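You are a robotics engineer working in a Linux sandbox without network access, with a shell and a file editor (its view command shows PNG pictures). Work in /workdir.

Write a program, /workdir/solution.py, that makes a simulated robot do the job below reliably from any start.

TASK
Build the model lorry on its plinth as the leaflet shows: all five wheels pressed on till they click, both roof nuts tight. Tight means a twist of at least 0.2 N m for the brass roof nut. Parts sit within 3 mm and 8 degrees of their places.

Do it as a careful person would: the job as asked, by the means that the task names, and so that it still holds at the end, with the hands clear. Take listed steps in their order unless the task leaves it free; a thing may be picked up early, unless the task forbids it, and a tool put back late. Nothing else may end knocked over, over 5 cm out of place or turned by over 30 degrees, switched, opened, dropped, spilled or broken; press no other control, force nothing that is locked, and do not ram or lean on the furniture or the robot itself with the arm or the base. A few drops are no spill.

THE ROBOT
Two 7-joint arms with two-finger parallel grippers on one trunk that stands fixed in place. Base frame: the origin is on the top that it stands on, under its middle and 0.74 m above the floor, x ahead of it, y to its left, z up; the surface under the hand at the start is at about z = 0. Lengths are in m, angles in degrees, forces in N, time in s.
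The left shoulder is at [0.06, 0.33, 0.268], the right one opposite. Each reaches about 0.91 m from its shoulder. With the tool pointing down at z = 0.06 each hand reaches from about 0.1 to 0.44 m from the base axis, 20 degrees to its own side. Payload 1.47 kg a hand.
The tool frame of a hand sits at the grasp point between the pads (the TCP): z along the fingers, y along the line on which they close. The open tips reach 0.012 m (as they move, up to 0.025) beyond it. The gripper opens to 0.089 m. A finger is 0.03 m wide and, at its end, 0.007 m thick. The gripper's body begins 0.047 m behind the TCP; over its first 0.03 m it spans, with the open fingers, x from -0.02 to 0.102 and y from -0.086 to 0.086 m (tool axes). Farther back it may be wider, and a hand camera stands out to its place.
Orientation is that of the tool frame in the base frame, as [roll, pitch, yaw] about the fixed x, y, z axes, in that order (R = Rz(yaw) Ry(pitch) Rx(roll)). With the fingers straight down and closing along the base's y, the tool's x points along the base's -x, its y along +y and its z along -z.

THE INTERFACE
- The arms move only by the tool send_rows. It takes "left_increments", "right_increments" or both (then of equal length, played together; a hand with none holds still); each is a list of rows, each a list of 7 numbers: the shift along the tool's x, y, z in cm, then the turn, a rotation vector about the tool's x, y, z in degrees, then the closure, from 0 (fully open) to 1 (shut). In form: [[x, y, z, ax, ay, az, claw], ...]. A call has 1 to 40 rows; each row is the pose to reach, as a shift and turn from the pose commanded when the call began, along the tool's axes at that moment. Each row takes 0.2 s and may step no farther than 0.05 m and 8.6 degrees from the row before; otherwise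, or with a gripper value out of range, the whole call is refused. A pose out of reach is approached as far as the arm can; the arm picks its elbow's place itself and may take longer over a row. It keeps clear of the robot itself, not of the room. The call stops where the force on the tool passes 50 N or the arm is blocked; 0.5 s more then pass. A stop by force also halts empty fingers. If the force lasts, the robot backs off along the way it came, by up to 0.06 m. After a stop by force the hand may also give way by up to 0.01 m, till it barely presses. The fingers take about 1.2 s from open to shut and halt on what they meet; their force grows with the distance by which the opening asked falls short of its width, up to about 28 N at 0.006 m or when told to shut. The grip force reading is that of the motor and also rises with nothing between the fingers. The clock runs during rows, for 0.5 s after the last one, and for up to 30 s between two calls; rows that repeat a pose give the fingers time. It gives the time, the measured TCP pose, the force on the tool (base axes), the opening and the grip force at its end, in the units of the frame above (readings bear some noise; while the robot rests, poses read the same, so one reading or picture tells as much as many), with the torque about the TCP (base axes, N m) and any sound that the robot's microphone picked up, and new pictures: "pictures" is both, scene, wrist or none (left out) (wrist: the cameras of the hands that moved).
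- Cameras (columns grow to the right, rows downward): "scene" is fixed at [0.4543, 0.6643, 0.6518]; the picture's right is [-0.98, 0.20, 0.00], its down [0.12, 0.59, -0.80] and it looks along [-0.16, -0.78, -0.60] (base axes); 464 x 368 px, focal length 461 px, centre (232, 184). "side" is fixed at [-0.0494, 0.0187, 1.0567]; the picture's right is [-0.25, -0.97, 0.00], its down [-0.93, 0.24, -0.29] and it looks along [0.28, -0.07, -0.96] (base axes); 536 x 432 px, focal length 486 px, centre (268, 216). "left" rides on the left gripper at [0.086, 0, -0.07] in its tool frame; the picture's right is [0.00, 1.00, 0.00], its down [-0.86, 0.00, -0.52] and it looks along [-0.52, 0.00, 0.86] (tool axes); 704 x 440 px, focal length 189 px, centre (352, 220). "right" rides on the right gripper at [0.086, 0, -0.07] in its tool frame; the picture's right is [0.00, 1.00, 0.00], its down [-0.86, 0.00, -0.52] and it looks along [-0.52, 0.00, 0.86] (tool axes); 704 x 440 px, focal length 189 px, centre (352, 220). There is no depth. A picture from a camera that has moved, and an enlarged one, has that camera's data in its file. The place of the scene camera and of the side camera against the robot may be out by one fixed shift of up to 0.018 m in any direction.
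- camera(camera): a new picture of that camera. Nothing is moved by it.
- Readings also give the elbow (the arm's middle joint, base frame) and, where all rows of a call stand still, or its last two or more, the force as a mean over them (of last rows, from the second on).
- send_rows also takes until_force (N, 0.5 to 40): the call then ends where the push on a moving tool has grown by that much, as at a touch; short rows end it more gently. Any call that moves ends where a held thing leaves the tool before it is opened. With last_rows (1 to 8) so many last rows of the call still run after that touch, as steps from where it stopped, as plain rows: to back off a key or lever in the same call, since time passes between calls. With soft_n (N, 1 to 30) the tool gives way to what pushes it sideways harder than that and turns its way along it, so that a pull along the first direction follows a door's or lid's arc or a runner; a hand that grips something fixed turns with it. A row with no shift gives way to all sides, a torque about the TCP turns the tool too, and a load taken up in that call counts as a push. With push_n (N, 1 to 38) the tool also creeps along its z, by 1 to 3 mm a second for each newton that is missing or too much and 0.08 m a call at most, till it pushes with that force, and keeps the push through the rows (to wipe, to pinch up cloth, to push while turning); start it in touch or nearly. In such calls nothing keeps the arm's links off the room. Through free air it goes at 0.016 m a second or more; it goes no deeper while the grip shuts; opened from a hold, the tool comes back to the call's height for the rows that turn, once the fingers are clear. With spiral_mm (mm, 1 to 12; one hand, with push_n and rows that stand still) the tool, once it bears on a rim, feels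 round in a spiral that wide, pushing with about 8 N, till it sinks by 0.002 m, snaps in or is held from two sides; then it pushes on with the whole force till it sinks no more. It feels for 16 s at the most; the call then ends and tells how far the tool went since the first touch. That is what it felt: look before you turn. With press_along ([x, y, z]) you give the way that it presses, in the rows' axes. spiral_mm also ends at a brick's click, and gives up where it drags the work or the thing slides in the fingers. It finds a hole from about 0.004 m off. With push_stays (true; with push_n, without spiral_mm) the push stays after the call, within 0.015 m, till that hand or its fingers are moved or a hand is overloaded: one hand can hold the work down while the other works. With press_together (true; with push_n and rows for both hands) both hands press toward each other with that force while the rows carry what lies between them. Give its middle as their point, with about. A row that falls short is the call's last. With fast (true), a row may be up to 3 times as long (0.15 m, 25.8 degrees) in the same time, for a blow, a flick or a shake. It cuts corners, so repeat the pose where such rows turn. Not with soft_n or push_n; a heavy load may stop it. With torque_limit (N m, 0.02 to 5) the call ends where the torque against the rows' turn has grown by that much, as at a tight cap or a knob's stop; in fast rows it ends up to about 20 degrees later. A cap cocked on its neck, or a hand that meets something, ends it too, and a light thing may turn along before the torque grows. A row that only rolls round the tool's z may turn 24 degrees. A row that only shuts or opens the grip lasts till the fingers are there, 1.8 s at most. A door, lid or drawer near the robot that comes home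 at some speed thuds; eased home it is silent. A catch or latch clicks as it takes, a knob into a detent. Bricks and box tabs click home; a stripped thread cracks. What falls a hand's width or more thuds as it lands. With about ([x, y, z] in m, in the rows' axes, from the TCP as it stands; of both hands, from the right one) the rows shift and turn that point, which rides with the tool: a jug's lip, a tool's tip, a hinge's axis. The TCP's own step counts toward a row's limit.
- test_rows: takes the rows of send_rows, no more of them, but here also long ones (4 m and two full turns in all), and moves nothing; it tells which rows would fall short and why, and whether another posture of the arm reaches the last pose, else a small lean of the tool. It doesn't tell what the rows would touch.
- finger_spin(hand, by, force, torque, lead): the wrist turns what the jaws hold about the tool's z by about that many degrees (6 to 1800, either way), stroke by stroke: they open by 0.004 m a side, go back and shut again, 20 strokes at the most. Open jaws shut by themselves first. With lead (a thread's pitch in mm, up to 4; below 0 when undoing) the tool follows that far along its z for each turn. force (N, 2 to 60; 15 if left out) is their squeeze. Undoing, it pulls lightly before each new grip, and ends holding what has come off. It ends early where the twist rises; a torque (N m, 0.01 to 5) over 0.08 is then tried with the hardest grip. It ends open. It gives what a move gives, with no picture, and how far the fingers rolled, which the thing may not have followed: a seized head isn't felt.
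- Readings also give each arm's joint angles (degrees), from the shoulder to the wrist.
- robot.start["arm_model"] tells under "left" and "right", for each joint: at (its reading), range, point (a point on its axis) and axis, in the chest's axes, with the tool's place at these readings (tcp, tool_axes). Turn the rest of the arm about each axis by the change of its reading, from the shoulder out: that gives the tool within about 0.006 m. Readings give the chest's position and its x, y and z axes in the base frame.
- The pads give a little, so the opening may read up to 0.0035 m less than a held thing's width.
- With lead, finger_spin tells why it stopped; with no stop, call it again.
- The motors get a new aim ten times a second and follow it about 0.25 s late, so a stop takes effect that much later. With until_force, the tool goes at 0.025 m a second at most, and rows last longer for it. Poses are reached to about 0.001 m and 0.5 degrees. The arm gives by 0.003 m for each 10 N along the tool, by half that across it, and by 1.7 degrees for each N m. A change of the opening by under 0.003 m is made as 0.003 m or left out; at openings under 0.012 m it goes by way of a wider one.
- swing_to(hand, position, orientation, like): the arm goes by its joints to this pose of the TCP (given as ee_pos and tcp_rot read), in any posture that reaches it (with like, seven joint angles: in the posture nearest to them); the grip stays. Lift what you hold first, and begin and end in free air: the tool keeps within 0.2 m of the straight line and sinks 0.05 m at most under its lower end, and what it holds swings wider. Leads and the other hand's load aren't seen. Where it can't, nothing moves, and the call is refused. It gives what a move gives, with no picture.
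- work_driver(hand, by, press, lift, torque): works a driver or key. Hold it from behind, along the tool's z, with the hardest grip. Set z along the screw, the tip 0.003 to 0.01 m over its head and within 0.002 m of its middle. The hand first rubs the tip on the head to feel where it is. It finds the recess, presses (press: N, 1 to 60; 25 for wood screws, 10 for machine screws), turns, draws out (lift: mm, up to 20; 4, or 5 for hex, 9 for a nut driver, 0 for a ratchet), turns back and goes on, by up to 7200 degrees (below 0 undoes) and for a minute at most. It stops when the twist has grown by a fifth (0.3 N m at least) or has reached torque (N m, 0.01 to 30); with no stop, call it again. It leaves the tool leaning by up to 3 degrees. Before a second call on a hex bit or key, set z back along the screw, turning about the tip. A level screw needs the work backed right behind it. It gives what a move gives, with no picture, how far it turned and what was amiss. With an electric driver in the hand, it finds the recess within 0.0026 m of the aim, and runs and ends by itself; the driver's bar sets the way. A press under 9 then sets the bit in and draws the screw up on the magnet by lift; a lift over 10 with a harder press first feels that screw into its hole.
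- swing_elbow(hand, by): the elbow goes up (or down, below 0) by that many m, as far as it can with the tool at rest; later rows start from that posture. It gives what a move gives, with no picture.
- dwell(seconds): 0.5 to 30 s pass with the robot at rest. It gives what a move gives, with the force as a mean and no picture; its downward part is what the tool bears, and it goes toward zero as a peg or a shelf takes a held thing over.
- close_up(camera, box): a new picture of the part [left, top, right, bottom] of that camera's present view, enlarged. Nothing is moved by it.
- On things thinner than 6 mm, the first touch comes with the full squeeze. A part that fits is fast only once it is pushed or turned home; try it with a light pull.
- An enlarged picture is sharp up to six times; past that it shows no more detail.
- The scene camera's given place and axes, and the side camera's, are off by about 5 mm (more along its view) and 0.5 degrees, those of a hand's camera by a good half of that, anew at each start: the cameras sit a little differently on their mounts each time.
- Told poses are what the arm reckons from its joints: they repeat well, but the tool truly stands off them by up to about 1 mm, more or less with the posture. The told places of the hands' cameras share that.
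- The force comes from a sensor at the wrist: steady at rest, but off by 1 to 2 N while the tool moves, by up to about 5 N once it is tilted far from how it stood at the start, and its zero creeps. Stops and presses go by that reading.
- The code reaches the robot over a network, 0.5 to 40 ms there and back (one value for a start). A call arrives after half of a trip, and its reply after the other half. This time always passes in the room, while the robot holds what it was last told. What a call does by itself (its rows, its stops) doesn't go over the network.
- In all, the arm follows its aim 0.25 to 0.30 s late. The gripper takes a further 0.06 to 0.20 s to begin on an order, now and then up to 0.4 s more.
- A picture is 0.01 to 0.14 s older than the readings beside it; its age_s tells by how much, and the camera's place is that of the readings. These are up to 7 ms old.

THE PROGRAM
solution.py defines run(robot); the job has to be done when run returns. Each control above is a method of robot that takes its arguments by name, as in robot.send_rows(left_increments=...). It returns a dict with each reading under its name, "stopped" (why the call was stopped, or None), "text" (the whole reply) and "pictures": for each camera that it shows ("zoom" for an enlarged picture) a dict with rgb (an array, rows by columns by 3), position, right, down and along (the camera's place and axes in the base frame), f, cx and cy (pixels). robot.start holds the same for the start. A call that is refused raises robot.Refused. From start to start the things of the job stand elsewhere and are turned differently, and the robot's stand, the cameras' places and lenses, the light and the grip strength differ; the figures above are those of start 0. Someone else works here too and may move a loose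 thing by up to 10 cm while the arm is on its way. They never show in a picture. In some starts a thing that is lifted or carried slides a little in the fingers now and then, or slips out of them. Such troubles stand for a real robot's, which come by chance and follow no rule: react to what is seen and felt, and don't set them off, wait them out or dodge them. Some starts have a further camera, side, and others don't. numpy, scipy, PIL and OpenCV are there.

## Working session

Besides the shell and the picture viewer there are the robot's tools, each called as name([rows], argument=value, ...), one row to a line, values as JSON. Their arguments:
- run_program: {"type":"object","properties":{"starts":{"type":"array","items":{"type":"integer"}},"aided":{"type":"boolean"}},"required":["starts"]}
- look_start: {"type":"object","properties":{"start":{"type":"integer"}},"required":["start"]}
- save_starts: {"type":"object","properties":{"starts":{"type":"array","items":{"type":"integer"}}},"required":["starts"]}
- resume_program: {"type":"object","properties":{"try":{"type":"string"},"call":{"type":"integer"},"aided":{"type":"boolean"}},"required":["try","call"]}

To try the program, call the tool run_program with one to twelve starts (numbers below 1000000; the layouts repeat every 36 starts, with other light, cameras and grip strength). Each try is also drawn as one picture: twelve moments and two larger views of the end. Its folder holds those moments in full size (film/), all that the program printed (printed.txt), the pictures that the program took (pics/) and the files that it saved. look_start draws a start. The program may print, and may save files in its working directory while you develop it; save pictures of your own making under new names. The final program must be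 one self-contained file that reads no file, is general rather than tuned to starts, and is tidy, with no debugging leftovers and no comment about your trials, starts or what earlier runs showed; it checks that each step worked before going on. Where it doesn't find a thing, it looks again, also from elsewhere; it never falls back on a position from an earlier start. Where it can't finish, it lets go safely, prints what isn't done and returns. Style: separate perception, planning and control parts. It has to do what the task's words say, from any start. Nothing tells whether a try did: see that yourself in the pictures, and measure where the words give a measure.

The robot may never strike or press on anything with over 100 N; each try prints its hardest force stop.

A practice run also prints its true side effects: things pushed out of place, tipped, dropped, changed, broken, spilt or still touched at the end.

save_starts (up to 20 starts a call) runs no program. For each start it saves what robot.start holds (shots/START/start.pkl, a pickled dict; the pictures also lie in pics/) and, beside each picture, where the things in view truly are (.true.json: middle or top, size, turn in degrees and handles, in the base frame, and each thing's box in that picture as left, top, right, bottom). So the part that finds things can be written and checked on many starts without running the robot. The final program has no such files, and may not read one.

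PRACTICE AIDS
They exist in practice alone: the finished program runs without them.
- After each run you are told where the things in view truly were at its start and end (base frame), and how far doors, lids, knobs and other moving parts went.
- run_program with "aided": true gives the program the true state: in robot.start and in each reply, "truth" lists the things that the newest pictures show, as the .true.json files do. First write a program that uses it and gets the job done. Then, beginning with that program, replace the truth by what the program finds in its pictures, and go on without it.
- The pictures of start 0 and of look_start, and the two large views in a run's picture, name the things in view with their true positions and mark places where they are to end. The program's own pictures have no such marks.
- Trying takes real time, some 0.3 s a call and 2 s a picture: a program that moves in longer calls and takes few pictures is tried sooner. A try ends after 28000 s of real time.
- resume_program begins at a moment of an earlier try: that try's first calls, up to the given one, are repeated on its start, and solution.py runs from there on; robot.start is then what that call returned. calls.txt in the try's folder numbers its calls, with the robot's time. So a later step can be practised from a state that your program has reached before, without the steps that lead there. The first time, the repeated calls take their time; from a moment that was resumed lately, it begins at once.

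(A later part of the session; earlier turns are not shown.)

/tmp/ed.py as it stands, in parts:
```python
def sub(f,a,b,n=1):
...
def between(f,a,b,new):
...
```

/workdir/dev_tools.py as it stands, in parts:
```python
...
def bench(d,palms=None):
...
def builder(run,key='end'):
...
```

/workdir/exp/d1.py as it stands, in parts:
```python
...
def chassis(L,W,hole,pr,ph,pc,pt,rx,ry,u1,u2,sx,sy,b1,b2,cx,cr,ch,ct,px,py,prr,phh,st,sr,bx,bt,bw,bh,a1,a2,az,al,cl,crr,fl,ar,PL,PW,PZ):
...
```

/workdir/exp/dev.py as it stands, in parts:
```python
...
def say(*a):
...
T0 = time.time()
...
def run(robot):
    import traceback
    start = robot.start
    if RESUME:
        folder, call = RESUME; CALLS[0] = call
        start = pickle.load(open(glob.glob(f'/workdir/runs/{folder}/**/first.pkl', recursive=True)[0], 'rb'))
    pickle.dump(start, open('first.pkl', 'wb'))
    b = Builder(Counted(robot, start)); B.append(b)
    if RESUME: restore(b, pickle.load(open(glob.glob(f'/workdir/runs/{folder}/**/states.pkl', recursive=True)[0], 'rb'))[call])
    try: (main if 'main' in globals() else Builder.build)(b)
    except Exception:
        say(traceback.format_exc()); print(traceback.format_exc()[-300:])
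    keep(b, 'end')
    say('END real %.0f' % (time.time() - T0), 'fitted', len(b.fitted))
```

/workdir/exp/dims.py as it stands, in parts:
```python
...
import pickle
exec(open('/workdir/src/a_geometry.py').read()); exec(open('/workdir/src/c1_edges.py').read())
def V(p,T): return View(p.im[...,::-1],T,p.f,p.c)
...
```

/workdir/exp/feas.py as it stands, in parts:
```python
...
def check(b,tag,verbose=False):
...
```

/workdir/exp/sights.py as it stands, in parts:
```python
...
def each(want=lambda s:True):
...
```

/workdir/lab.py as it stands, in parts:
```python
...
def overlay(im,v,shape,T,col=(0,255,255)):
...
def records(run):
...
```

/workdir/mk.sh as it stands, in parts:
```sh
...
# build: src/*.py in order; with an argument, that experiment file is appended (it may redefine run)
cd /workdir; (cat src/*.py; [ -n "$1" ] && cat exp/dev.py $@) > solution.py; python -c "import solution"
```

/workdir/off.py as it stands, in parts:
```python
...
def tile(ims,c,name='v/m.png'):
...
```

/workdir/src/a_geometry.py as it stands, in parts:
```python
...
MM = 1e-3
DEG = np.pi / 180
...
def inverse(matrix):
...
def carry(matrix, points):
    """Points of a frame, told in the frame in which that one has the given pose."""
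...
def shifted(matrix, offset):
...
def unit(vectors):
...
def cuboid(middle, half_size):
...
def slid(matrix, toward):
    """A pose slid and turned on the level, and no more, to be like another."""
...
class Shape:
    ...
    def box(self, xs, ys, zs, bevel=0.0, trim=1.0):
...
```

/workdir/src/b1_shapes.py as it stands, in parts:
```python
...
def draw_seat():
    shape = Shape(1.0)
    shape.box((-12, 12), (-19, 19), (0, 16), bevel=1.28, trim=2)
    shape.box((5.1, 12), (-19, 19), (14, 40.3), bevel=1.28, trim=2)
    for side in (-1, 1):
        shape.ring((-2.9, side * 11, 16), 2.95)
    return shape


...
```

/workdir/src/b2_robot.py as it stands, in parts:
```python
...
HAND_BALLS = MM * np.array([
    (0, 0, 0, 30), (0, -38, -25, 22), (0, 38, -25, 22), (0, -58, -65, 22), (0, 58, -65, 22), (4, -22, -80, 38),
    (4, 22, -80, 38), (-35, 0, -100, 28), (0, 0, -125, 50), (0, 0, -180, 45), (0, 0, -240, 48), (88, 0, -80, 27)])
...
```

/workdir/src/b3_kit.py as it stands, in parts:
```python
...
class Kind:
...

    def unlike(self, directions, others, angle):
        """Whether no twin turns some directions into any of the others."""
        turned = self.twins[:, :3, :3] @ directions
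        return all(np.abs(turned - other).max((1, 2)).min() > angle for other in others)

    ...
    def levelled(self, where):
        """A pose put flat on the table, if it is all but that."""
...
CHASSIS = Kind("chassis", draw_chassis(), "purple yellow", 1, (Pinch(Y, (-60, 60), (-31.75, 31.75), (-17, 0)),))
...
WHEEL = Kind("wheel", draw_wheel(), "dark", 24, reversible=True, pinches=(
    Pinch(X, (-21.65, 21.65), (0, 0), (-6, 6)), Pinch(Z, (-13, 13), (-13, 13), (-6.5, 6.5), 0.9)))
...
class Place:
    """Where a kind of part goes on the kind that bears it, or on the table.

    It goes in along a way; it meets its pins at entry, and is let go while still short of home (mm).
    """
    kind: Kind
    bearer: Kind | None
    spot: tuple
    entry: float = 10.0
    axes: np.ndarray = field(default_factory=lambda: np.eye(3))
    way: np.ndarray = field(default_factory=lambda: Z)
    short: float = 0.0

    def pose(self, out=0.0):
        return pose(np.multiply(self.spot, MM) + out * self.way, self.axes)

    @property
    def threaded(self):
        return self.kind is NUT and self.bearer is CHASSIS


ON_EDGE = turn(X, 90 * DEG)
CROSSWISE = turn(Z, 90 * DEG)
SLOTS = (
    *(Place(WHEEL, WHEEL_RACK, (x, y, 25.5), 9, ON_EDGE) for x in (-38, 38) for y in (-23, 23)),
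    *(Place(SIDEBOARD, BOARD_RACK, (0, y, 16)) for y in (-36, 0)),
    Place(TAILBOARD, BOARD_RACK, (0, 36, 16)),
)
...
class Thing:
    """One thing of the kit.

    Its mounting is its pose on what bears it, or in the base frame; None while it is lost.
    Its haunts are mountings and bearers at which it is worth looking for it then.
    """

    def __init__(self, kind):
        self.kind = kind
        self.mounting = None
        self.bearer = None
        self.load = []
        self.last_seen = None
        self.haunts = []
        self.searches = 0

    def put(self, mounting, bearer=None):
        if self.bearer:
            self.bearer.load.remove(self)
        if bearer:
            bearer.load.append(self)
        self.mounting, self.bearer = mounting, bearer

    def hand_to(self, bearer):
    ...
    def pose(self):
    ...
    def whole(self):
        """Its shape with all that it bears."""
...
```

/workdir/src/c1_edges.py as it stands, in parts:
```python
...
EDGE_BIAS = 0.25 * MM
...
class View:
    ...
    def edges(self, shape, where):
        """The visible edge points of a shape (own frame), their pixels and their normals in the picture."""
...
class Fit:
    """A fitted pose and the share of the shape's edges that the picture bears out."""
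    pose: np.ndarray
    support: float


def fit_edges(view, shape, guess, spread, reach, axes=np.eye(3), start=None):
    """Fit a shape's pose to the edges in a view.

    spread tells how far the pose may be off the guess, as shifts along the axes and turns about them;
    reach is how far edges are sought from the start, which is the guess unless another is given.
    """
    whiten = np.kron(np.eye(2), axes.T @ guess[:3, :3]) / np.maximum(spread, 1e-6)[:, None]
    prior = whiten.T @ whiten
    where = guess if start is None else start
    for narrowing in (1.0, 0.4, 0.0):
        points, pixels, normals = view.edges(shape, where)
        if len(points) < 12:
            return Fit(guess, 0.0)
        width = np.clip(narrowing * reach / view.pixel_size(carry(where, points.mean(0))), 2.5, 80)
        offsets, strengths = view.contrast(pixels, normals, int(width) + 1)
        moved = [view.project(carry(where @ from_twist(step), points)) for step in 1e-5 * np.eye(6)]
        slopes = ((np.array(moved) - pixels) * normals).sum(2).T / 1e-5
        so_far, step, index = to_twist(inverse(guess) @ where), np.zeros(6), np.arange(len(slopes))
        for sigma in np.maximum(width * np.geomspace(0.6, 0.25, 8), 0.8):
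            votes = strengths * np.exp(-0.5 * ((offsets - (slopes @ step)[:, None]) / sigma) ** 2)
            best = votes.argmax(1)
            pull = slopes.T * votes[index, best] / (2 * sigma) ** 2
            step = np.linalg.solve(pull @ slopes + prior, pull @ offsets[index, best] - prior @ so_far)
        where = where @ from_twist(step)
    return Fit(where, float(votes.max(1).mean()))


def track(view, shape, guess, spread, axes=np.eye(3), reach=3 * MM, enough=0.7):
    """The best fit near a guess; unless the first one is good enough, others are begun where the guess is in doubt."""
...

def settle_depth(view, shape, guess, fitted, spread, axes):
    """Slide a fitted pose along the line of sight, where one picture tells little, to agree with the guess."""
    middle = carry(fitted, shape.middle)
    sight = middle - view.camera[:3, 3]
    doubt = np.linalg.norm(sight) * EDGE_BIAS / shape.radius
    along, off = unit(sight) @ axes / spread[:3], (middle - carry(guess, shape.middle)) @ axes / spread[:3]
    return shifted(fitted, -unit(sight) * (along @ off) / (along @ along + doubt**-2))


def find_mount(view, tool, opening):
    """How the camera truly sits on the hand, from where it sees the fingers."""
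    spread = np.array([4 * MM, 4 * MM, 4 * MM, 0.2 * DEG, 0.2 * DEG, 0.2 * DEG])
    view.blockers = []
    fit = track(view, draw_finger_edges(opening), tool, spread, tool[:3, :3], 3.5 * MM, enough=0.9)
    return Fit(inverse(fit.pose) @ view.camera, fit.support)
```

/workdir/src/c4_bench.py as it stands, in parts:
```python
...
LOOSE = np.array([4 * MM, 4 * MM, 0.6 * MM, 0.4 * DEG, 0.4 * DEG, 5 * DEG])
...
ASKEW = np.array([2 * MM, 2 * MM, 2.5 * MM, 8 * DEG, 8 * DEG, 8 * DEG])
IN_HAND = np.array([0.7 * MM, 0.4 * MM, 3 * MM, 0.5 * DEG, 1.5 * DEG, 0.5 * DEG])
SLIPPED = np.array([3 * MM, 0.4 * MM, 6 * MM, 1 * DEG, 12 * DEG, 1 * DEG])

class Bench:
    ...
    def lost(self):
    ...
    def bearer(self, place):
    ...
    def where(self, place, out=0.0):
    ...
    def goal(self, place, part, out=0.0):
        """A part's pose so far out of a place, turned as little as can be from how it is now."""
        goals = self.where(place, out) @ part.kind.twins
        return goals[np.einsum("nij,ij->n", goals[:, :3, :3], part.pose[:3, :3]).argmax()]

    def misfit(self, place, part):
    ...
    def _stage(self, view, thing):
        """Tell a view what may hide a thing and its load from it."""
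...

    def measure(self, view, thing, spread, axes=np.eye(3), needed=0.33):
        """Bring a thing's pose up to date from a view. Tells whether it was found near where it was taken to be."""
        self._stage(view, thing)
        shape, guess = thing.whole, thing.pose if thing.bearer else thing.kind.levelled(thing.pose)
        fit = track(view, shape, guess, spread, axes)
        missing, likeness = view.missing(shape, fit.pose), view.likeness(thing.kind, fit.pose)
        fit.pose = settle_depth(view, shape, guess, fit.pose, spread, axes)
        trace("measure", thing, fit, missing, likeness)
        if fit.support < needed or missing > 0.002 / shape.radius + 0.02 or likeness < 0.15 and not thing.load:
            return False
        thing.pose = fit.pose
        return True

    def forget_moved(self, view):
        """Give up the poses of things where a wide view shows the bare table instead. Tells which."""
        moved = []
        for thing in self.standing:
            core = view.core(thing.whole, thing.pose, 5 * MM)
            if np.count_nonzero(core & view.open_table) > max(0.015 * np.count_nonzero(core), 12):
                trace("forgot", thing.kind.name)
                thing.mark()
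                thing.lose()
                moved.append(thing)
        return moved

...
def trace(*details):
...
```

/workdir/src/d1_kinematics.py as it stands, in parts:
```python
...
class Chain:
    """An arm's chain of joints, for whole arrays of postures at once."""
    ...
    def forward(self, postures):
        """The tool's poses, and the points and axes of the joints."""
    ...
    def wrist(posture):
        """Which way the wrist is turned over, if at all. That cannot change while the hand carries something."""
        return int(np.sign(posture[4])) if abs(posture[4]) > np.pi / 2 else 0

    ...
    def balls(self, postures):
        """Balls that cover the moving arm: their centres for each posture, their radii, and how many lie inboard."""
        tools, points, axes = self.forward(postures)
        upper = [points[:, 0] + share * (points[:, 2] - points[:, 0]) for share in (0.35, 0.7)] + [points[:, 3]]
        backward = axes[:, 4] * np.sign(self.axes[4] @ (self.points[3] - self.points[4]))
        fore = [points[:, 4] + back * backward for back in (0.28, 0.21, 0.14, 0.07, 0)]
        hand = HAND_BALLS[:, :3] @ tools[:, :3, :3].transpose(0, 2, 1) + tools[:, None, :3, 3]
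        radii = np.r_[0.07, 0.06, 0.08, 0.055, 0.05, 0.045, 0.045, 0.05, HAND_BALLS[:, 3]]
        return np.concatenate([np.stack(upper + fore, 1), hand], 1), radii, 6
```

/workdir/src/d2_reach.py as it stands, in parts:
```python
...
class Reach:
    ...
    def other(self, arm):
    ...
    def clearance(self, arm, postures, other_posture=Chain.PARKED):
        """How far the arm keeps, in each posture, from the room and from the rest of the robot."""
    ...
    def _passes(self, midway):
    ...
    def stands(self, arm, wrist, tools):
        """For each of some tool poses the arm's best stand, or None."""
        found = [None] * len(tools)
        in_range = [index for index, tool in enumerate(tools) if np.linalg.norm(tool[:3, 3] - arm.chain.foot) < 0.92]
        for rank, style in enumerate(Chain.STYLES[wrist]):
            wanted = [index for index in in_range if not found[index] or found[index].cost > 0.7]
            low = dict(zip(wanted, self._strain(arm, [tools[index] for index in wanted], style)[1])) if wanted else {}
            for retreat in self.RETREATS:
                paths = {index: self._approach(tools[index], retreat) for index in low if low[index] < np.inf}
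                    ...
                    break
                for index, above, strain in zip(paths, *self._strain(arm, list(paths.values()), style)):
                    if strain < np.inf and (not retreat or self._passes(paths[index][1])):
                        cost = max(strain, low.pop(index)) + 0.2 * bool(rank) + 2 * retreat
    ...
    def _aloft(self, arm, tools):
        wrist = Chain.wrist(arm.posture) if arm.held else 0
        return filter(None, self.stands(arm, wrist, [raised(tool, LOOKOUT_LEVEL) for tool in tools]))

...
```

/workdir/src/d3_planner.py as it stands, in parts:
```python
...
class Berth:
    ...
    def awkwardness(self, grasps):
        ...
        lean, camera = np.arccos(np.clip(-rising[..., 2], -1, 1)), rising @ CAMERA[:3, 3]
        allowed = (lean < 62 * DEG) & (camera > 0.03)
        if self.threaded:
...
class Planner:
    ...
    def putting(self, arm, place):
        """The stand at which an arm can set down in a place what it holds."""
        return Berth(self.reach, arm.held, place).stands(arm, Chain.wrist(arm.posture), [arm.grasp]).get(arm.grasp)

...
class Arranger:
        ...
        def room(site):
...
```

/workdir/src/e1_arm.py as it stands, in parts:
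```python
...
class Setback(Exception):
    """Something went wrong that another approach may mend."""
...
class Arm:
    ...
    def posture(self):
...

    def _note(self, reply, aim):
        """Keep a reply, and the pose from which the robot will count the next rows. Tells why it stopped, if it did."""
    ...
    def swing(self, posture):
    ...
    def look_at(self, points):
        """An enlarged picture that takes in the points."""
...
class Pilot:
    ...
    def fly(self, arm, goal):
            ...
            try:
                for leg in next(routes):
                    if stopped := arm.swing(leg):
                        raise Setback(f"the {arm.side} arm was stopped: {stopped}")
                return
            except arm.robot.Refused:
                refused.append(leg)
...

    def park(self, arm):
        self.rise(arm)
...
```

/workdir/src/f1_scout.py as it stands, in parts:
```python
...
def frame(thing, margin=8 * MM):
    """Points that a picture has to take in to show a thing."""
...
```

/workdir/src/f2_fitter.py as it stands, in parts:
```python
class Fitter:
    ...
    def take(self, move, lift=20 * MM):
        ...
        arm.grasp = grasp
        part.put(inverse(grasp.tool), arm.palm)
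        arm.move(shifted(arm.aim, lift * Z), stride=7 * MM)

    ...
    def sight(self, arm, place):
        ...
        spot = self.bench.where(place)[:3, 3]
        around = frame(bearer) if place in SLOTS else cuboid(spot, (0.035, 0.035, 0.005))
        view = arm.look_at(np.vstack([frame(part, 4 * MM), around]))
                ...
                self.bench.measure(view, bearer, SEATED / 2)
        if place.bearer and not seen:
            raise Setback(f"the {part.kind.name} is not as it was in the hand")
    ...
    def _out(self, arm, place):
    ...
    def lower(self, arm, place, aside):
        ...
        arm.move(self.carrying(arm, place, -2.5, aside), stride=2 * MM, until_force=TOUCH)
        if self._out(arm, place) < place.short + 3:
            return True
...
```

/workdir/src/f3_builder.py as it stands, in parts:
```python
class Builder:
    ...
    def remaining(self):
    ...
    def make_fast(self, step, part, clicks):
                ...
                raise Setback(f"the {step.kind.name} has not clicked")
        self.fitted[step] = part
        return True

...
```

```bash
cd /workdir && export OMP_NUM_THREADS=1; cat > exp/t.py <<'E'
from exp.sights import *
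np.set_printoptions(precision=1)
SP=np.array([0.6*MM,0.3*MM,0.7*MM,0.4*DEG,0.5*DEG,0.4*DEG])
seen=Counter(); t0=time.time()
for s,v,b,part in each():
    key=s['run'],s['grip']; seen[key]+=1
    if seen[key] not in (1,2,4): continue
    tool=v.hand[1]; axes=tool[:3,:3]; b._stage(v,part); shape=part.kind.shape; nom=part.pose
    sup=[]
    for dz in (-6,-4,-2,0,2,4,6):
        f=fit_edges(v,shape,shifted(nom,dz*MM*axes[:,2]),SP,1.2*MM,axes); sup.append(f.support)
        if dz==0: f0=f
    off=(s['true']-carry(nom,shape.middle))@axes/MM; d=(carry(f0.pose,shape.middle)-carry(nom,shape.middle))@axes/MM
    if part.kind is not WHEEL or np.argmax(sup)!=3: print(s['run'][9:],s['call'],part.kind.name[:6].ljust(6),'true',off,'fit',d,' '.join('%2.0f'%(100*x) for x in sup),'*' if np.argmax(sup)!=3 else '')
print(time.time()-t0)
E
timeout 550 python -m exp.t > /tmp/o.txt; grep -c . /tmp/o.txt; grep '\*' /tmp/o.txt; echo; grep -v '\*' /tmp/o.txt | awk 'NR%4==0'; tail -1 /tmp/o.txt
```

```text
103
5 103 wheel  true [ 0.   0.4 -1.5] fit [-0.2 -0.  -0.8] 24 22 71 71 22 21 17 *
5 402 seat   true [-1.3 -0.2 -0.2] fit [ 0.4 -0.1 -0.8] 25 36 50 47 23 25 22 *
5 423 load b true [ 1.5 -0.4  0.2] fit [-0.  -0.1 -0. ] 25 25 72 71 55 26 22 *
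5 588 load b true [-0.2  0.3 -0.1] fit [ 0.4 -0.1  0.1] 33 34 78 76 78 36 36 *
5 612 tailbo true [-0.5 -0.5 -3.9] fit [-0.4 -0.1 -0.4] 82 82 75 70 66 58 55 *
5 615 tailbo true [-0.3  0.5 -4.5] fit [-0.1 -0.1 -0.1] 72 73 69 66 63 60 61 *
5 636 sidebo true [ 0.5  0.3 -0.2] fit [ 0.4  0.  -0.3] 61 64 72 71 67 63 59 *
5 731 sidebo true [0.2 0.  0.3] fit [ 0.5  0.1 -0.5] 59 59 66 66 63 58 47 *
5 739 sidebo true [ 0.   0.4 -0.1] fit [ 0.3 -0.1 -0.3] 56 62 68 67 65 56 54 *
5 826 roof   true [ 0.3 -0.4  3.9] fit [-0.1 -0.   0.4] 16 10 12 25 66 68 27 *
5 829 roof   true [-0.3 -0.2  3.4] fit [-0.2 -0.   0.3] 15 10 11 22 48 60 25 *
6 47 wheel  true [ 0.3  0.1 -0.9] fit [-0.4  0.   1.2] 28 26 30 60 61 24 20 *
6 50 wheel  true [ 0.1  0.5 -1.3] fit [-0.1 -0.   0.9] 23 25 23 57 57 22 21 *
6 87 wheel  true [ 1.9 -0.4 -1.4] fit [0.3 0.  1.3] 28 27 28 57 57 24 26 *
6 127 wheel  true [ 1.2  0.9 -0.8] fit [-0.4  0.   1.3] 26 30 28 59 60 26 26 *
6 167 wheel  true [ 0.3  0.1 -0.8] fit [-0.5  0.1  1.4] 26 30 30 63 64 23 23 *
6 170 wheel  true [ 0.2 -0.2 -0.8] fit [-0.3  0.   1.3] 24 28 29 54 54 26 25 *
6 207 clockw true [ 0.1  0.4 -1.2] fit [-0.4 -0.1  1.3] 29 29 43 70 71 43 26 *
6 210 clockw true [ 0.4  1.3 -1.7] fit [-0.3 -0.1  1.2] 29 27 46 71 71 41 21 *
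6 231 radiat true [-0.6  0.3 -0.3] fit [-0.2  0.1  0.8] 29 19 33 67 68 22 31 *
13 57 wheel  true [ 0.6 -0.5 -0.9] fit [-0.2 -0.   0.4] 27 28 23 66 66 22 18 *
13 137 wheel  true [-0.1 -0.1  0.2] fit [-0.2 -0.   0.6] 28 29 29 67 67 22 19 *
13 218 clockw true [ 0.8  0.1 -0.6] fit [-0.2 -0.1  0.3] 11 14 58 66 69 15 10 *
13 294 steeri true [-0.4 -0.3  0.5] fit [ 0.2  0.  -0.2] 20 18 34 37 42 26 24 *
13 496 seat   true [-0.5  0.3 -0.1] fit [ 0.8 -0.1  0.4] 21 28 36 48 51 35 16 *
13 571 sidebo true [-0.4  0.2 -0. ] fit [ 0.2 -0.2 -0.7] 54 62 69 67 60 55 53 *
13 574 sidebo true [-0.7  0.7  0. ] fit [ 0.2 -0.1 -0.7] 55 56 64 62 52 52 47 *
13 595 sidebo true [ 0.1  0.6 -0.5] fit [ 0.   0.1 -0.8] 55 61 69 66 56 56 53 *
13 598 sidebo true [-0.3  0.1 -0.5] fit [-0.2  0.1 -0.7] 58 63 63 63 53 50 46 *
13 606 sidebo true [ 0.2  0.6 -0.8] fit [-0.  -0.1 -0.7] 55 58 64 60 52 50 52 *
13 808 sidebo true [ 0.8  0.4 -0.7] fit [ 0.5  0.  -0.3] 64 70 82 79 75 65 60 *
13 819 sidebo true [ 0.2 -0.1 -0.9] fit [ 0.4  0.1 -0.2] 63 65 75 73 71 59 56 *
20 79 wheel  true [ 1.   0.  -0.7] fit [-0.2 -0.   1.2] 19 21 22 60 61 16 16 *
20 119 wheel  true [-0.  -0.  -0.2] fit [-0.3 -0.1  1.3] 13 13 18 60 60 18 16 *
20 122 wheel  true [ 0.6  0.5 -0.3] fit [-0.2 -0.1  1.2] 17 17 23 62 63 20 19 *
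20 159 wheel  true [ 0.1 -0.1 -0.9] fit [-0.5  0.   0.8] 20 21 19 63 63 17 17 *
20 199 wheel  true [ 0.9  0.2 -0.5] fit [0.3 0.  1.4] 19 19 19 59 59 59 17 *
20 202 wheel  true [ 0.7  0.3 -0.2] fit [ 0.4 -0.   1.4] 18 18 18 51 51 51 15 *
20 239 clockw true [-0.4  0.  -1. ] fit [-1.   0.   1.4] 22 19 39 72 73 18 16 *
20 263 radiat true [0.  0.2 1. ] fit [ 1.4  0.  -0.4]  7 22 23 38 84 45 22 *
20 266 radiat true [-1.  -0.   0.1] fit [0.1 0.  0.3]  7 32 31 31 77 33 28 *
20 305 bonnet true [ 0.2 -0.3 -0.5] fit [-0.4 -0.   1.5] 24 24 31 65 65 24 22 *
20 374 seat   true [-1.2 -0.5 -0.2] fit [-0.1  0.1 -0.4] 43 51 53 51 50 40 36 *
20 377 seat   true [-0.9 -0.2 -0.8] fit [-0.2  0.1  0.3] 37 46 46 45 44 35 31 *
20 401 load b true [-0.3 -0.1  0.7] fit [-0.3 -0.   0.8] 40 42 77 77 77 65 37 *
20 470 sidebo true [ 2.1  0.  -0.4] fit [ 0.5  0.3 -0. ] 50 53 59 59 61 60 58 *
20 481 sidebo true [ 1.7 -0.  -0.1] fit [0.5 0.3 0.1] 49 53 56 58 61 59 54 *
20 605 nut    true [-0.9 -0.3 -0.2] fit [-0.3  0.  -0.2] 20 16 47 47 18 18 17 *
22 140 wheel  true [-0.6 -0.1  0.1] fit [-0.6  0.   0.4] 21 24 69 69 69 19 15 *
22 143 wheel  true [-0.1  0.7 -0.3] fit [-0.5  0.   0.4] 16 19 59 60 60 18 15 *
22 205 wheel  true [ 0.6 -0.7 -0.8] fit [-0.4  0.1 -0.1] 19 23 70 70 71 18 14 *
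11 145 wheel  true [ 0.2 -0.5 -1.1] fit [-0.6 -0.1  0.8] 31 32 29 66 66 27 25 *
11 188 wheel  true [0.7 0.8 0.2] fit [-0.3 -0.   1.4] 25 24 27 65 65 26 25 *

5 292 radiat true [-0.6  0.2 -0.1] fit [ 0.3  0.  -0.3] 25 14 47 84 48 14 31 
5 327 bonnet true [-0.1  0.3  0.5] fit [-0.1 -0.   0.2] 31 30 41 80 54 35 31 
5 426 load b true [-0.2 -0.8 -0.2] fit [ 0.3 -0.1 -0.2] 23 28 38 74 52 27 27 
5 647 sidebo true [0.4 0.  0.1] fit [ 0.2 -0.1 -0.1] 55 60 61 62 60 55 60 
6 234 radiat true [-0.5  0.7 -0.4] fit [ 0.2 -0.2  0.4] 22 28 34 66 35 17 28 
13 267 bonnet true [ 0.4 -0.5 -0.3] fit [-0.4  0.   0.8] 32 31 42 85 60 30 29 
13 334 seat   true [0.1 0.3 0.5] fit [-0.4  0.3  0.7] 14 26 39 45 17 29 22 
13 523 load b true [ 0.7 -0.2  0.6] fit [-0.1  0.1  0.7] 23 23 26 60 59 30 24 
20 242 clockw true [-0.6 -0.5 -0.9] fit [-0.6  0.   1.1] 18 27 43 64 53 24 20 
20 398 load b true [-0.8 -0.  -0. ] fit [-0.3  0.   1. ] 35 35 81 81 81 74 36 
20 449 sidebo true [-0.2 -0.3  0.3] fit [-0.3  0.  -0.1] 55 57 64 66 57 57 55 
20 573 roof   true [0.3 0.6 0.6] fit [0.5 0.1 0.3] 10 11 24 69 69 24 13 
19.202547073364258
```

```bash
cd /workdir && export OMP_NUM_THREADS=1; cat > exp/t.py <<'E'
from exp.sights import *
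np.set_printoptions(precision=1)
seen=Counter(); t0=time.time(); R=[]
for s,v,b,part in each(lambda s:s['chassis'] is not None):
    key=s['run'],s['grip']; seen[key]+=1
    if seen[key] not in (1,2,3): continue
    c=b.chassis; b._stage(v,c); shape=c.whole; true=CHASSIS.levelled(shifted(c.pose,s['chassis']-c.middle))
    n=fit_edges(v,shape,true,LOOSE,1.2*MM); w=track(v,shape,true,LOOSE)
    e=lambda f:((carry(f.pose,CHASSIS.shape.middle)-s['chassis'])/MM)[:2]
    moved=shifted(true,true[:3,0]*3*MM); n2=fit_edges(v,shape,moved,LOOSE,1.2*MM); w2=track(v,shape,moved,LOOSE)
    R.append((np.linalg.norm(e(n)),np.linalg.norm(e(w)),n.support,w.support,np.linalg.norm(e(n2)),np.linalg.norm(e(w2)),n2.support,w2.support))
    if max(R[-1][:2])>1.6 or w2.support-n2.support<.06 or R[-1][5]>1.8: print(s['run'][9:],s['call'],part.kind.name[:6].ljust(6),'zoom %.1f'%(v.focal/189),'n',len(v.edges(shape,true)[0]),'near',e(n),'%.2f'%n.support,'wide',e(w),'%.2f'%w.support,'| moved: near %.1f %.2f wide %.1f %.2f'%tuple(np.array(R[-1])[[4,6,5,7]]))
R=np.array(R); print(len(R),R.mean(0).round(2).tolist(),time.time()-t0)
E
timeout 570 python -m exp.t
```

```text
5 140 wheel  zoom 2.8 n 1887 near [-0.1  0.6] 0.80 wide [-0.1  0.6] 0.80 | moved: near 0.6 0.80 wide 0.6 0.80
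5 182 wheel  zoom 2.8 n 2307 near [0.3 0.4] 0.78 wide [0.3 0.4] 0.78 | moved: near 0.4 0.74 wide 0.5 0.78
5 266 clockw zoom 2.9 n 1223 near [0.3 0. ] 0.78 wide [0.3 0. ] 0.78 | moved: near 0.2 0.77 wide 0.3 0.78
5 292 radiat zoom 2.6 n 882 near [0.1 0.2] 0.79 wide [-0.   0.2] 0.79 | moved: near 0.2 0.79 wide 0.2 0.79
5 295 radiat zoom 3.2 n 809 near [0.1 0.6] 0.69 wide [0.1 0.6] 0.69 | moved: near 0.6 0.69 wide 0.6 0.69
5 399 seat   zoom 3.0 n 1322 near [-0.2  0.6] 0.76 wide [-0.2  0.6] 0.76 | moved: near 0.6 0.76 wide 0.6 0.76
5 402 seat   zoom 3.9 n 303 near [-0.1  1.1] 0.68 wide [-0.1  1.1] 0.68 | moved: near 1.1 0.68 wide 1.1 0.69
5 423 load b zoom 2.6 n 1196 near [-0.1  1.3] 0.76 wide [-0.1  1.3] 0.76 | moved: near 1.3 0.76 wide 1.3 0.76
5 426 load b zoom 3.6 n 169 near [0.  0.2] 0.43 wide [-0.2 -3.9] 0.56 | moved: near 2.3 0.37 wide 0.6 0.40
5 430 load b zoom 3.6 n 210 near [-0.2  0.7] 0.43 wide [-0.4 -3.3] 0.58 | moved: near 2.3 0.33 wide 0.4 0.39
5 588 load b zoom 1.7 n 70 near [0.2 0.4] 0.89 wide [0.2 0.4] 0.89 | moved: near 0.4 0.89 wide 0.4 0.90
5 591 load b zoom 1.7 n 631 near [0.1 0.7] 0.70 wide [0.1 0.7] 0.71 | moved: near 0.6 0.70 wide 0.7 0.70
5 636 sidebo zoom 2.5 n 1466 near [0.1 1. ] 0.70 wide [0.3 1.7] 0.72 | moved: near 1.7 0.72 wide 1.7 0.72
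5 639 sidebo zoom 3.2 n 898 near [0.4 0.7] 0.65 wide [0.6 1.1] 0.70 | moved: near 1.8 0.64 wide 1.3 0.70
5 643 sidebo zoom 3.2 n 805 near [0.7 0.8] 0.58 wide [0.7 1.1] 0.63 | moved: near 1.8 0.58 wide 1.3 0.63
5 728 sidebo zoom 2.5 n 1972 near [ 0.1 -0.1] 0.68 wide [ 0.1 -0.2] 0.69 | moved: near 0.4 0.65 wide 0.1 0.68
6 50 wheel  zoom 4.8 n 143 near [-1.3  2.5] 0.22 wide [-0.1  1.3] 0.58 | moved: near 4.1 0.18 wide 1.3 0.58
13 571 sidebo zoom 2.5 n 1670 near [ 0.1 -0.5] 0.68 wide [ 0.1 -0.5] 0.68 | moved: near 0.6 0.66 wide 0.6 0.68
13 574 sidebo zoom 3.0 n 800 near [ 0.2 -0. ] 0.67 wide [ 0.2 -0. ] 0.67 | moved: near 0.3 0.64 wide 0.2 0.67
13 595 sidebo zoom 2.5 n 1955 near [0.3 0.2] 0.67 wide [0.3 0.2] 0.67 | moved: near 0.3 0.65 wide 0.3 0.67
13 808 sidebo zoom 2.5 n 1700 near [ 1.7 -1.1] 0.63 wide [ 2.1 -1.3] 0.66 | moved: near 2.7 0.50 wide 2.5 0.66
13 811 sidebo zoom 3.0 n 1065 near [0. 0.] 0.25 wide [ 1.6 -1.5] 0.63 | moved: near 4.0 0.28 wide 2.1 0.63
13 815 sidebo zoom 3.1 n 1030 near [0.  0.2] 0.27 wide [ 1.7 -1. ] 0.65 | moved: near 2.8 0.31 wide 2.0 0.65
20 159 wheel  zoom 2.5 n 2548 near [-0.   0.2] 0.62 wide [-0.   0.2] 0.62 | moved: near 0.2 0.62 wide 0.2 0.62
20 199 wheel  zoom 2.4 n 1158 near [-0.1  0.1] 0.68 wide [-0.1  0.1] 0.68 | moved: near 0.2 0.67 wide 0.2 0.68
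20 266 radiat zoom 2.6 n 966 near [ 0.1 -0.4] 0.51 wide [ 0.1 -0.6] 0.52 | moved: near 0.5 0.46 wide 0.1 0.51
20 398 load b zoom 1.6 n 78 near [ 0.9 -0.2] 0.77 wide [ 0.7 -0.2] 0.77 | moved: near 1.1 0.75 wide 0.8 0.77
20 422 tailbo zoom 2.5 n 2015 near [0.7 0.2] 0.66 wide [0.7 0.2] 0.66 | moved: near 0.8 0.61 wide 0.8 0.66
20 446 sidebo zoom 2.7 n 1434 near [0.8 0.1] 0.65 wide [0.8 0.1] 0.65 | moved: near 0.8 0.65 wide 0.8 0.65
20 470 sidebo zoom 2.4 n 2353 near [-0.1  0.6] 0.61 wide [-0.1  0.6] 0.61 | moved: near 0.6 0.60 wide 0.6 0.61
20 477 sidebo zoom 2.8 n 1454 near [-0.6  0.5] 0.58 wide [-0.6  0.4] 0.58 | moved: near 1.5 0.43 wide 1.1 0.48
20 565 roof   zoom 3.1 n 2278 near [ 0.6 -0. ] 0.30 wide [ 0.5 -0.5] 0.41 | moved: near 2.5 0.22 wide 3.0 0.36
149 [0.57, 0.64, 0.64, 0.66, 2.39, 0.61, 0.43, 0.66] 202.33878326416016
```

```bash
cd /workdir && export OMP_NUM_THREADS=1; cat > exp/t.py <<'E'
from exp.sights import *
ims=[]
for s,v,b,part in each(lambda s:(s['run'][9:],s['call']) in (('13',334),('13',496),('5',402),('20',377))):
    im=(255*(bgr(v)/255.)**.6).astype(np.uint8); b._stage(v,part); overlay(im,v,part.kind.shape,part.pose); ims.append(im)
tile(ims,2)
E
timeout 570 python -m exp.t
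```

```text
(no output)
```

View /workdir/v/m.png

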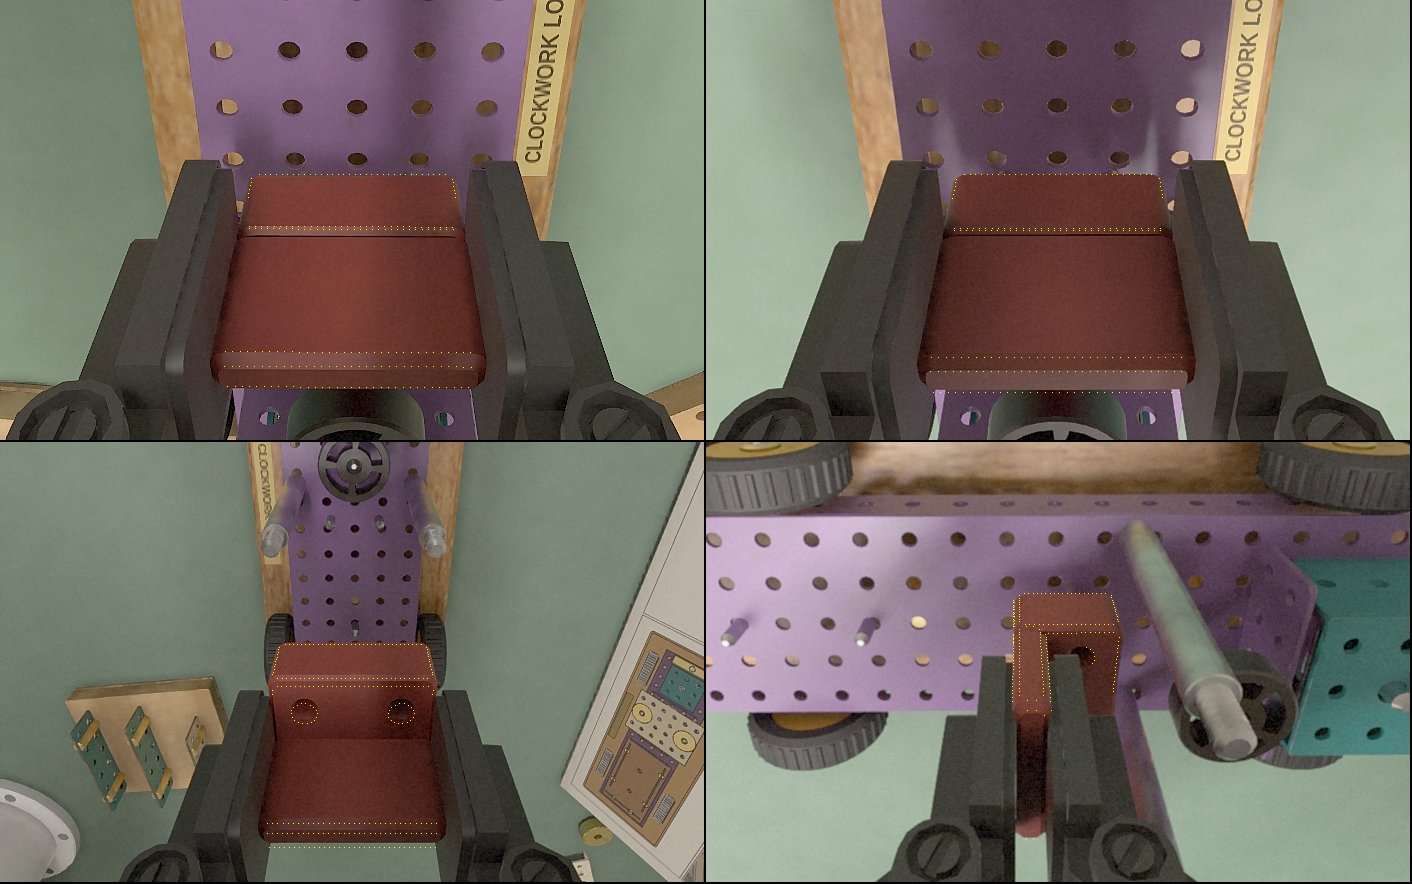

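```bash
cd /workdir && export OMP_NUM_THREADS=1; cat > exp/t.py <<'E'
from lab import *
import dev_tools as D
np.set_printoptions(precision=3)
b=D.builder('034_start22',137); arm=next(a for a in b.arms if a.side=='right')
print((arm.posture/DEG).round(),arm.reading['right_elbow'])
for q in (arm.posture,np.array([41,-27,0,146,0,61,147])*DEG):
    c,r,_=arm.chain.balls(q[None]); print(np.c_[c[0],r,b.bench.room.clearance(c[0])-r][:6]); print(arm.chain.forward(q[None])[1][0])
top=b.bench.room.top(); S=b.bench.room.spots
for x in (-.2,-.1,0,.1,.2,.3,.4,.5):
    i=int((x+.45)/.0125); print(x,S[i][top[i]][:,1].min().round(3), S[i][b.bench.room.heights[i]==0][:,1].min(initial=9).round(3))
for d in records('034_start22'):
    if 138<=d['call']<=160: print(d['call'],d['side'],(d['posture']/DEG).round())
E
timeout 570 python -m exp.t; grep -n "" runs/034_start22/calls.txt | sed -n 134,153p
```

```text
[ 42. -25.  -1. 144.  -0.  61. 145.] [0.0029, -0.3831, 0.5549]
[[ 0.028 -0.36   0.361  0.07   0.077]
 [-0.005 -0.389  0.453  0.06   0.057]
 [ 0.003 -0.383  0.555  0.08   0.043]
 [ 0.071 -0.322  0.593  0.055  0.129]
 [ 0.117 -0.281  0.56   0.05   0.175]
 [ 0.163 -0.24   0.526  0.045  0.222]]
[[ 0.06  -0.33   0.268]
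 [ 0.06  -0.33   0.268]
 [-0.033 -0.415  0.533]
 [ 0.003 -0.383  0.555]
 [ 0.254 -0.157  0.459]
 [ 0.254 -0.157  0.459]
 [ 0.31  -0.106  0.362]]
[[ 0.025 -0.36   0.359  0.07   0.076]
 [-0.01  -0.391  0.451  0.06   0.055]
 [-0.005 -0.387  0.553  0.08   0.04 ]
 [ 0.065 -0.326  0.59   0.055  0.125]
 [ 0.111 -0.286  0.557  0.05   0.17 ]
 [ 0.157 -0.246  0.523  0.045  0.216]]
[[ 0.06  -0.33   0.268]
 [ 0.06  -0.33   0.268]
 [-0.04  -0.417  0.529]
 [-0.005 -0.387  0.553]
 [ 0.249 -0.165  0.455]
 [ 0.249 -0.165  0.455]
 [ 0.307 -0.116  0.358]]
-0.2 -0.5 9.0
-0.1 -0.5 9.0
0 -0.5 -0.487
0.1 -0.5 -0.487
0.2 -0.5 -0.5
0.3 -0.5 -0.5
0.4 -0.5 -0.5
0.5 -0.5 -0.5
139 right [ 42. -25.  -1. 144.  -0.  61. 145.]
140 right [ 42. -25.  -1. 144.  -0.  61. 145.]
143 right [ 39. -10.   1. 160.  -0.  31. 145.]
146 right [ 40.  -8.   1. 159.   1.  29. 146.]
150 right [ 39. -16.   2. 155.   1.  40. 146.]
157 left [  63.   18.    3.   96.  -14.   83. -126.]
160 left [  62.   23.    3.  104.  -16.   71. -123.]
134:134 187.2 s send_rows
135:135 188.4 s send_rows
136:136 190.3 s send_rows
137:137 193.0 s swing_to
138:138 193.2 s test_rows
139:139 193.2 s camera
140:140 193.3 s close_up
141:141 195.5 s send_rows
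142:142 198.2 s send_rows
143:143 198.3 s close_up
144:144 199.5 s send_rows
145:145 200.8 s send_rows
146:146 200.9 s close_up
147:147 202.3 s send_rows
148:148 203.5 s send_rows
149:149 204.8 s send_rows
150:150 204.9 s close_up
151:151 208.6 s send_rows
152:152 210.8 s swing_to
153:153 213.0 s swing_to
```

```bash
cd /workdir && cat ed.py && cat > /tmp/e1.py <<'E'
import sys; sys.path.insert(0,'/workdir')
from ed import *
sub('src/b1_shapes.py',"shape.box((5.1, 12), (-19, 19), (14, 40.3)","shape.box((5.1, 12), (-19, 19), (16, 40.3)")
# fits
sub('src/c1_edges.py','''    """A fitted pose and the share of the shape's edges that the picture bears out."""
    pose: np.ndarray
    support: float
''','''    """A fitted pose, the share of the shape's edges that the picture bears out, and how many edge points it shows."""
    pose: np.ndarray
    support: float
    count: int = 1
''')
sub('src/c1_edges.py',"return Fit(where, float(votes.max(1).mean()))","return Fit(where, float(votes.max(1).mean()), len(points))")
sub('src/c1_edges.py','''def settle_depth(''','''def follow(view, shape, guess, spread):
    """The fit right at a guess, unless one farther off is borne out clearly better; few edges prove little."""
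    near = fit_edges(view, shape, guess, spread, 1.2 * MM)
    if near.support > 0.66:
        return near
    far = track(view, shape, guess, spread, enough=0.62)
    return far if far.support > near.support + 0.02 + min(30 / far.count, 0.2) else near


def settle_depth(''')
sub('src/b3_kit.py','''    Its mounting is its pose on what bears it, or in the base frame; None while it is lost.
''','''    Its mounting is its pose on what bears it, or in the base frame; None while it is lost.
    Its anchor is the mounting that it was put in, before any picture had a say.
''')
sub('src/b3_kit.py','''        self.mounting = None
        self.bearer = None
''','''        self.mounting = self.anchor = None
        self.bearer = None
''')
sub('src/b3_kit.py',"        self.mounting, self.bearer = mounting, bearer\n","        self.mounting, self.anchor, self.bearer = mounting, mounting, bearer\n")
sub('src/c4_bench.py','''IN_HAND = np.array([0.7 * MM, 0.4 * MM, 3 * MM, 0.5 * DEG, 1.5 * DEG, 0.5 * DEG])
''','''PINNED = np.array([0.5 * MM, 0.5 * MM, 0.3 * MM, 0.2 * DEG, 0.2 * DEG, 0.8 * DEG])
GRIPPED = np.array([0.6 * MM, 0.3 * MM, 0.7 * MM, 0.4 * DEG, 0.5 * DEG, 0.4 * DEG])
''')
between('src/c4_bench.py','    def measure(self, view','    def forget_moved','''    def _accept(self, view, thing, fit, needed):
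        """Take over a fitted pose if edges, silhouette and colour all bear it out."""
        missing, likeness = view.missing(thing.whole, fit.pose), view.likeness(thing.kind, fit.pose)
        trace("measure", thing, fit, missing, likeness)
        if fit.support < needed or missing > 0.002 / thing.whole.radius + 0.02 or likeness < 0.15 and not thing.load:
            return False
        thing.pose = fit.pose
        return True

    def measure(self, view, thing, spread, needed=0.33):
        """Bring a thing's pose up to date from a view. Tells whether it was found near where it was taken to be."""
        self._stage(view, thing)
        shape, guess = thing.whole, thing.pose if thing.bearer else thing.kind.levelled(thing.pose)
        fit = follow(view, shape, guess, spread)
        fit.pose = settle_depth(view, shape, guess, fit.pose, spread)
        return self._accept(view, thing, fit, needed)

    def measure_fitted(self, view, part):
        """Find a fitted part within the play of its pins."""
        part.mounting = part.anchor
        self.measure(view, part, PINNED)

    def measure_held(self, view, part):
        """Find a part in the hand: as it was gripped, unless the view clearly shows that it has slid."""
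        self._stage(view, part)
        shape, axes, gripped = part.whole, part.bearer.pose[:3, :3], part.bearer.pose @ part.anchor
        ways = [axes[:, 2], *([unit(Z - axes[2, 1] * axes[:, 1])] if axes[2, 2] > -0.9 else [])]
        starts = [shifted(gripped, slide * MM * way) for way in ways for slide in (-8, -4, 4, 8)]
        fit, *rivals = (fit_edges(view, shape, start, GRIPPED, 1.2 * MM, axes) for start in (gripped, *starts))
        if max(each.support for each in (fit, *rivals)) < 0.36:
            rivals.append(track(view, shape, gripped, SLIPPED, axes))
        best = max(rivals, key=lambda rival: rival.support)
        if best.support < fit.support + 0.05:
            return self._accept(view, part, fit, 0.3)
        if found := self._accept(view, part, best, 0.35):
            part.anchor = part.mounting
        return found

''')
between('src/c1_edges.py','def settle_depth(','def find_mount','''def settle_depth(view, shape, guess, fitted, spread):
    """Slide a fitted pose along the line of sight, where one picture tells little, to agree with the guess."""
    middle = carry(fitted, shape.middle)
    sight = middle - view.camera[:3, 3]
    doubt = np.linalg.norm(sight) * EDGE_BIAS / shape.radius
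    along, off = unit(sight) / spread[:3], (middle - carry(guess, shape.middle)) / spread[:3]
    return shifted(fitted, -unit(sight) * (along @ off) / (along @ along + doubt**-2))


''')
# fitter
between('src/f2_fitter.py','        around = frame(bearer)','        if place.bearer and not seen','''        around = frame(bearer) if place in SLOTS else cuboid(spot, (0.07, 0.07, 0.005))
        view = arm.look_at(np.vstack([frame(part, 4 * MM), around]))
        seen = self.bench.measure_held(view, part)
        if bearer:
            self.scout.check(view, bearer.root, LOOSE)
            if bearer.bearer:
                self.bench.measure_fitted(view, bearer)
''')
sub('src/f2_fitter.py','''        if self._out(arm, place) < place.short + 3:''','''        if self._out(arm, place) < place.short + 4.5:''')
sub('src/f2_fitter.py','''        part.put(inverse(grasp.tool), arm.palm)
''','''        part.put(part.kind.nearest(inverse(grasp.tool), inverse(arm.tool) @ part.pose), arm.palm)
''')
sub('src/b3_kit.py','''    def unlike(self''','''    def nearest(self, where, other):
        """Of a pose's twins, the one that is turned least from another pose."""
        twins = where @ self.twins
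        return twins[np.einsum("nij,ij->n", twins[:, :3, :3], other[:3, :3]).argmax()]

    def unlike(self''')
sub('src/c4_bench.py','''        goals = self.where(place, out) @ part.kind.twins
        return goals[np.einsum("nij,ij->n", goals[:, :3, :3], part.pose[:3, :3]).argmax()]
''','''        return part.kind.nearest(self.where(place, out), part.pose)
''')
sub('src/f3_builder.py','''        self.fitted[step] = part
''','''        part.put(part.kind.nearest(step.pose(), part.mounting), part.bearer)
        self.fitted[step] = part
''')
# wrist, elbow
sub('src/d1_kinematics.py',"abs(posture[4]) > np.pi / 2 else 0","abs(posture[4]) > 130 * DEG else 0")
sub('src/d1_kinematics.py','''        upper = [points[:, 0] + share * (points[:, 2] - points[:, 0]) for share in (0.35, 0.7)] + [points[:, 3]]
''','''        upper = [points[:, 0] + share * (points[:, 2] - points[:, 0]) for share in (0.35, 0.7)]
        elbow = [points[:, 3] + aside * axes[:, 3] for aside in (-0.065, 0, 0.065)]
''')
sub('src/d1_kinematics.py','''        radii = np.r_[0.07, 0.06, 0.08, 0.055, 0.05, 0.045, 0.045, 0.05, HAND_BALLS[:, 3]]
        return np.concatenate([np.stack(upper + fore, 1), hand], 1), radii, 6''','''        radii = np.r_[0.07, 0.06, 0.068, 0.08, 0.068, 0.055, 0.05, 0.045, 0.045, 0.05, HAND_BALLS[:, 3]]
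        return np.concatenate([np.stack(upper + elbow + fore, 1), hand], 1), radii, 8''')
sub('src/d2_reach.py',"if strain < np.inf and (not retreat or self._passes(paths[index][1])):","if strain < np.inf and Chain.wrist(above) == wrist and (not retreat or self._passes(paths[index][1])):")
sub('src/d2_reach.py',"wrist = Chain.wrist(arm.posture) if arm.held else 0\n        return filter(None, self.stands(arm, wrist, [","return filter(None, self.stands(arm, arm.wrist, [")
sub('src/d3_planner.py',"stands(arm, Chain.wrist(arm.posture), [arm.grasp])","stands(arm, arm.wrist, [arm.grasp])")
sub('src/e1_arm.py','''    def _note(self''','''    @property
    def wrist(self):
        """The way that the wrist has to stay turned: with a load, as it was when that was taken up."""
        return Chain.wrist(self.stand.above) if self.held else 0

    def _note(self''')
sub('src/d3_planner.py',"(camera > 0.03)","(camera > -0.015)")
sub('src/e1_arm.py','''                for leg in next(routes):
                    if stopped := arm.swing(leg):
                        raise Setback(f"the {arm.side} arm was stopped: {stopped}")
                return
''','''                for leg in next(routes):
                    self._swing(arm, leg)
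                return
''')
sub('src/e1_arm.py','''    def park(self''','''    def _swing(self, arm, posture):
        """One leg of a route. A load that has to tilt on the way is carried in shorter ones."""
        try:
            stopped = arm.swing(posture)
        except arm.robot.Refused:
            if not arm.held or np.abs(posture - arm.posture).max() < 20 * DEG:
                raise
            self._swing(arm, (arm.posture + posture) / 2)
            return self._swing(arm, posture)
        if stopped:
            raise Setback(f"the {arm.side} arm was stopped: {stopped}")

    def park(self''')
sub('exp/dev.py',"say('END real %.0f' % (time.time() - T0),","say('END real %.0f cpu %.0f' % (time.time() - T0, time.process_time()),")
E
python /tmp/e1.py && ./mk.sh && export OMP_NUM_THREADS=1 && cat > exp/t.py <<'E'
from lab import *
import dev_tools as D
from exp.feas import check
for run in ('034_start22','034_start5'):
    b=D.builder(run,'end'); b.remaining; S=b.remaining[0]
    for s in b.remaining[1:]: b.fitted[s]=None
    b.site=b.bench.chassis.pose
    check(b,run,True)
E
timeout 500 python -m exp.t
```

```text
def sub(f,a,b,n=1):
    f='/workdir/src/'+f if not f.startswith('/') else f
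    s=open(f).read(); assert a in s,(f,a); open(f,'w').write(s.replace(a,b) if n==0 else s.replace(a,b,n))
def between(f,a,b,new):
    f='/workdir/src/'+f if not f.startswith('/') else f
    s=open(f).read(); i=s.index(a); j=s.index(b,i) if b else len(s); open(f,'w').write(s[:i]+new+s[j:])
[ 42. -25.  -1. 144.  -0.  61. 145.] [0.0029, -0.3831, 0.5549]
[[ 0.028 -0.36   0.361  0.07   0.077]
 [-0.005 -0.389  0.453  0.06   0.057]
 [ 0.003 -0.383  0.555  0.08   0.043]
 [ 0.071 -0.322  0.593  0.055  0.129]
 [ 0.117 -0.281  0.56   0.05   0.175]
 [ 0.163 -0.24   0.526  0.045  0.222]]
[[ 0.06  -0.33   0.268]
 [ 0.06  -0.33   0.268]
 [-0.033 -0.415  0.533]
 [ 0.003 -0.383  0.555]
 [ 0.254 -0.157  0.459]
 [ 0.254 -0.157  0.459]
 [ 0.31  -0.106  0.362]]
[[ 0.025 -0.36   0.359  0.07   0.076]
 [-0.01  -0.391  0.451  0.06   0.055]
 [-0.005 -0.387  0.553  0.08   0.04 ]
 [ 0.065 -0.326  0.59   0.055  0.125]
 [ 0.111 -0.286  0.557  0.05   0.17 ]
 [ 0.157 -0.246  0.523  0.045  0.216]]
[[ 0.06  -0.33   0.268]
 [ 0.06  -0.33   0.268]
 [-0.04  -0.417  0.529]
 [-0.005 -0.387  0.553]
 [ 0.249 -0.165  0.455]
 [ 0.249 -0.165  0.455]
 [ 0.307 -0.116  0.358]]
-0.2 -0.5 9.0
-0.1 -0.5 9.0
0 -0.5 -0.487
0.1 -0.5 -0.487
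0.2 -0.5 -0.5
0.3 -0.5 -0.5
0.4 -0.5 -0.5
0.5 -0.5 -0.5
139 right [ 42. -25.  -1. 144.  -0.  61. 145.]
140 right [ 42. -25.  -1. 144.  -0.  61. 145.]
143 right [ 39. -10.   1. 160.  -0.  31. 145.]
146 right [ 40.  -8.   1. 159.   1.  29. 146.]
150 right [ 39. -16.   2. 155.   1.  40. 146.]
157 left [  63.   18.    3.   96.  -14.   83. -126.]
160 left [  62.   23.    3.  104.  -16.   71. -123.]Traceback (most recent call last):
  File "/tmp/e1.py", line 3, in <module>
    sub('src/b1_shapes.py',"shape.box((5.1, 12), (-19, 19), (14, 40.3)","shape.box((5.1, 12), (-19, 19), (16, 40.3)")
    ~~~^^^^^^^^^^^^^^^^^^^^^^^^^^^^^^^^^^^^^^^^^^^^^^^^^^^^^^^^^^^^^^^^^^^^^^^^^^^^^^^^^^^^^^^^^^^^^^^^^^^^^^^^^^^^^^
  File "/workdir/ed.py", line 3, in sub
    s=open(f).read(); assert a in s,(f,a); open(f,'w').write(s.replace(a,b) if n==0 else s.replace(a,b,n))
      ~~~~^^^
FileNotFoundError: [Errno 2] No such file or directory: '/workdir/src/src/b1_shapes.py'
```

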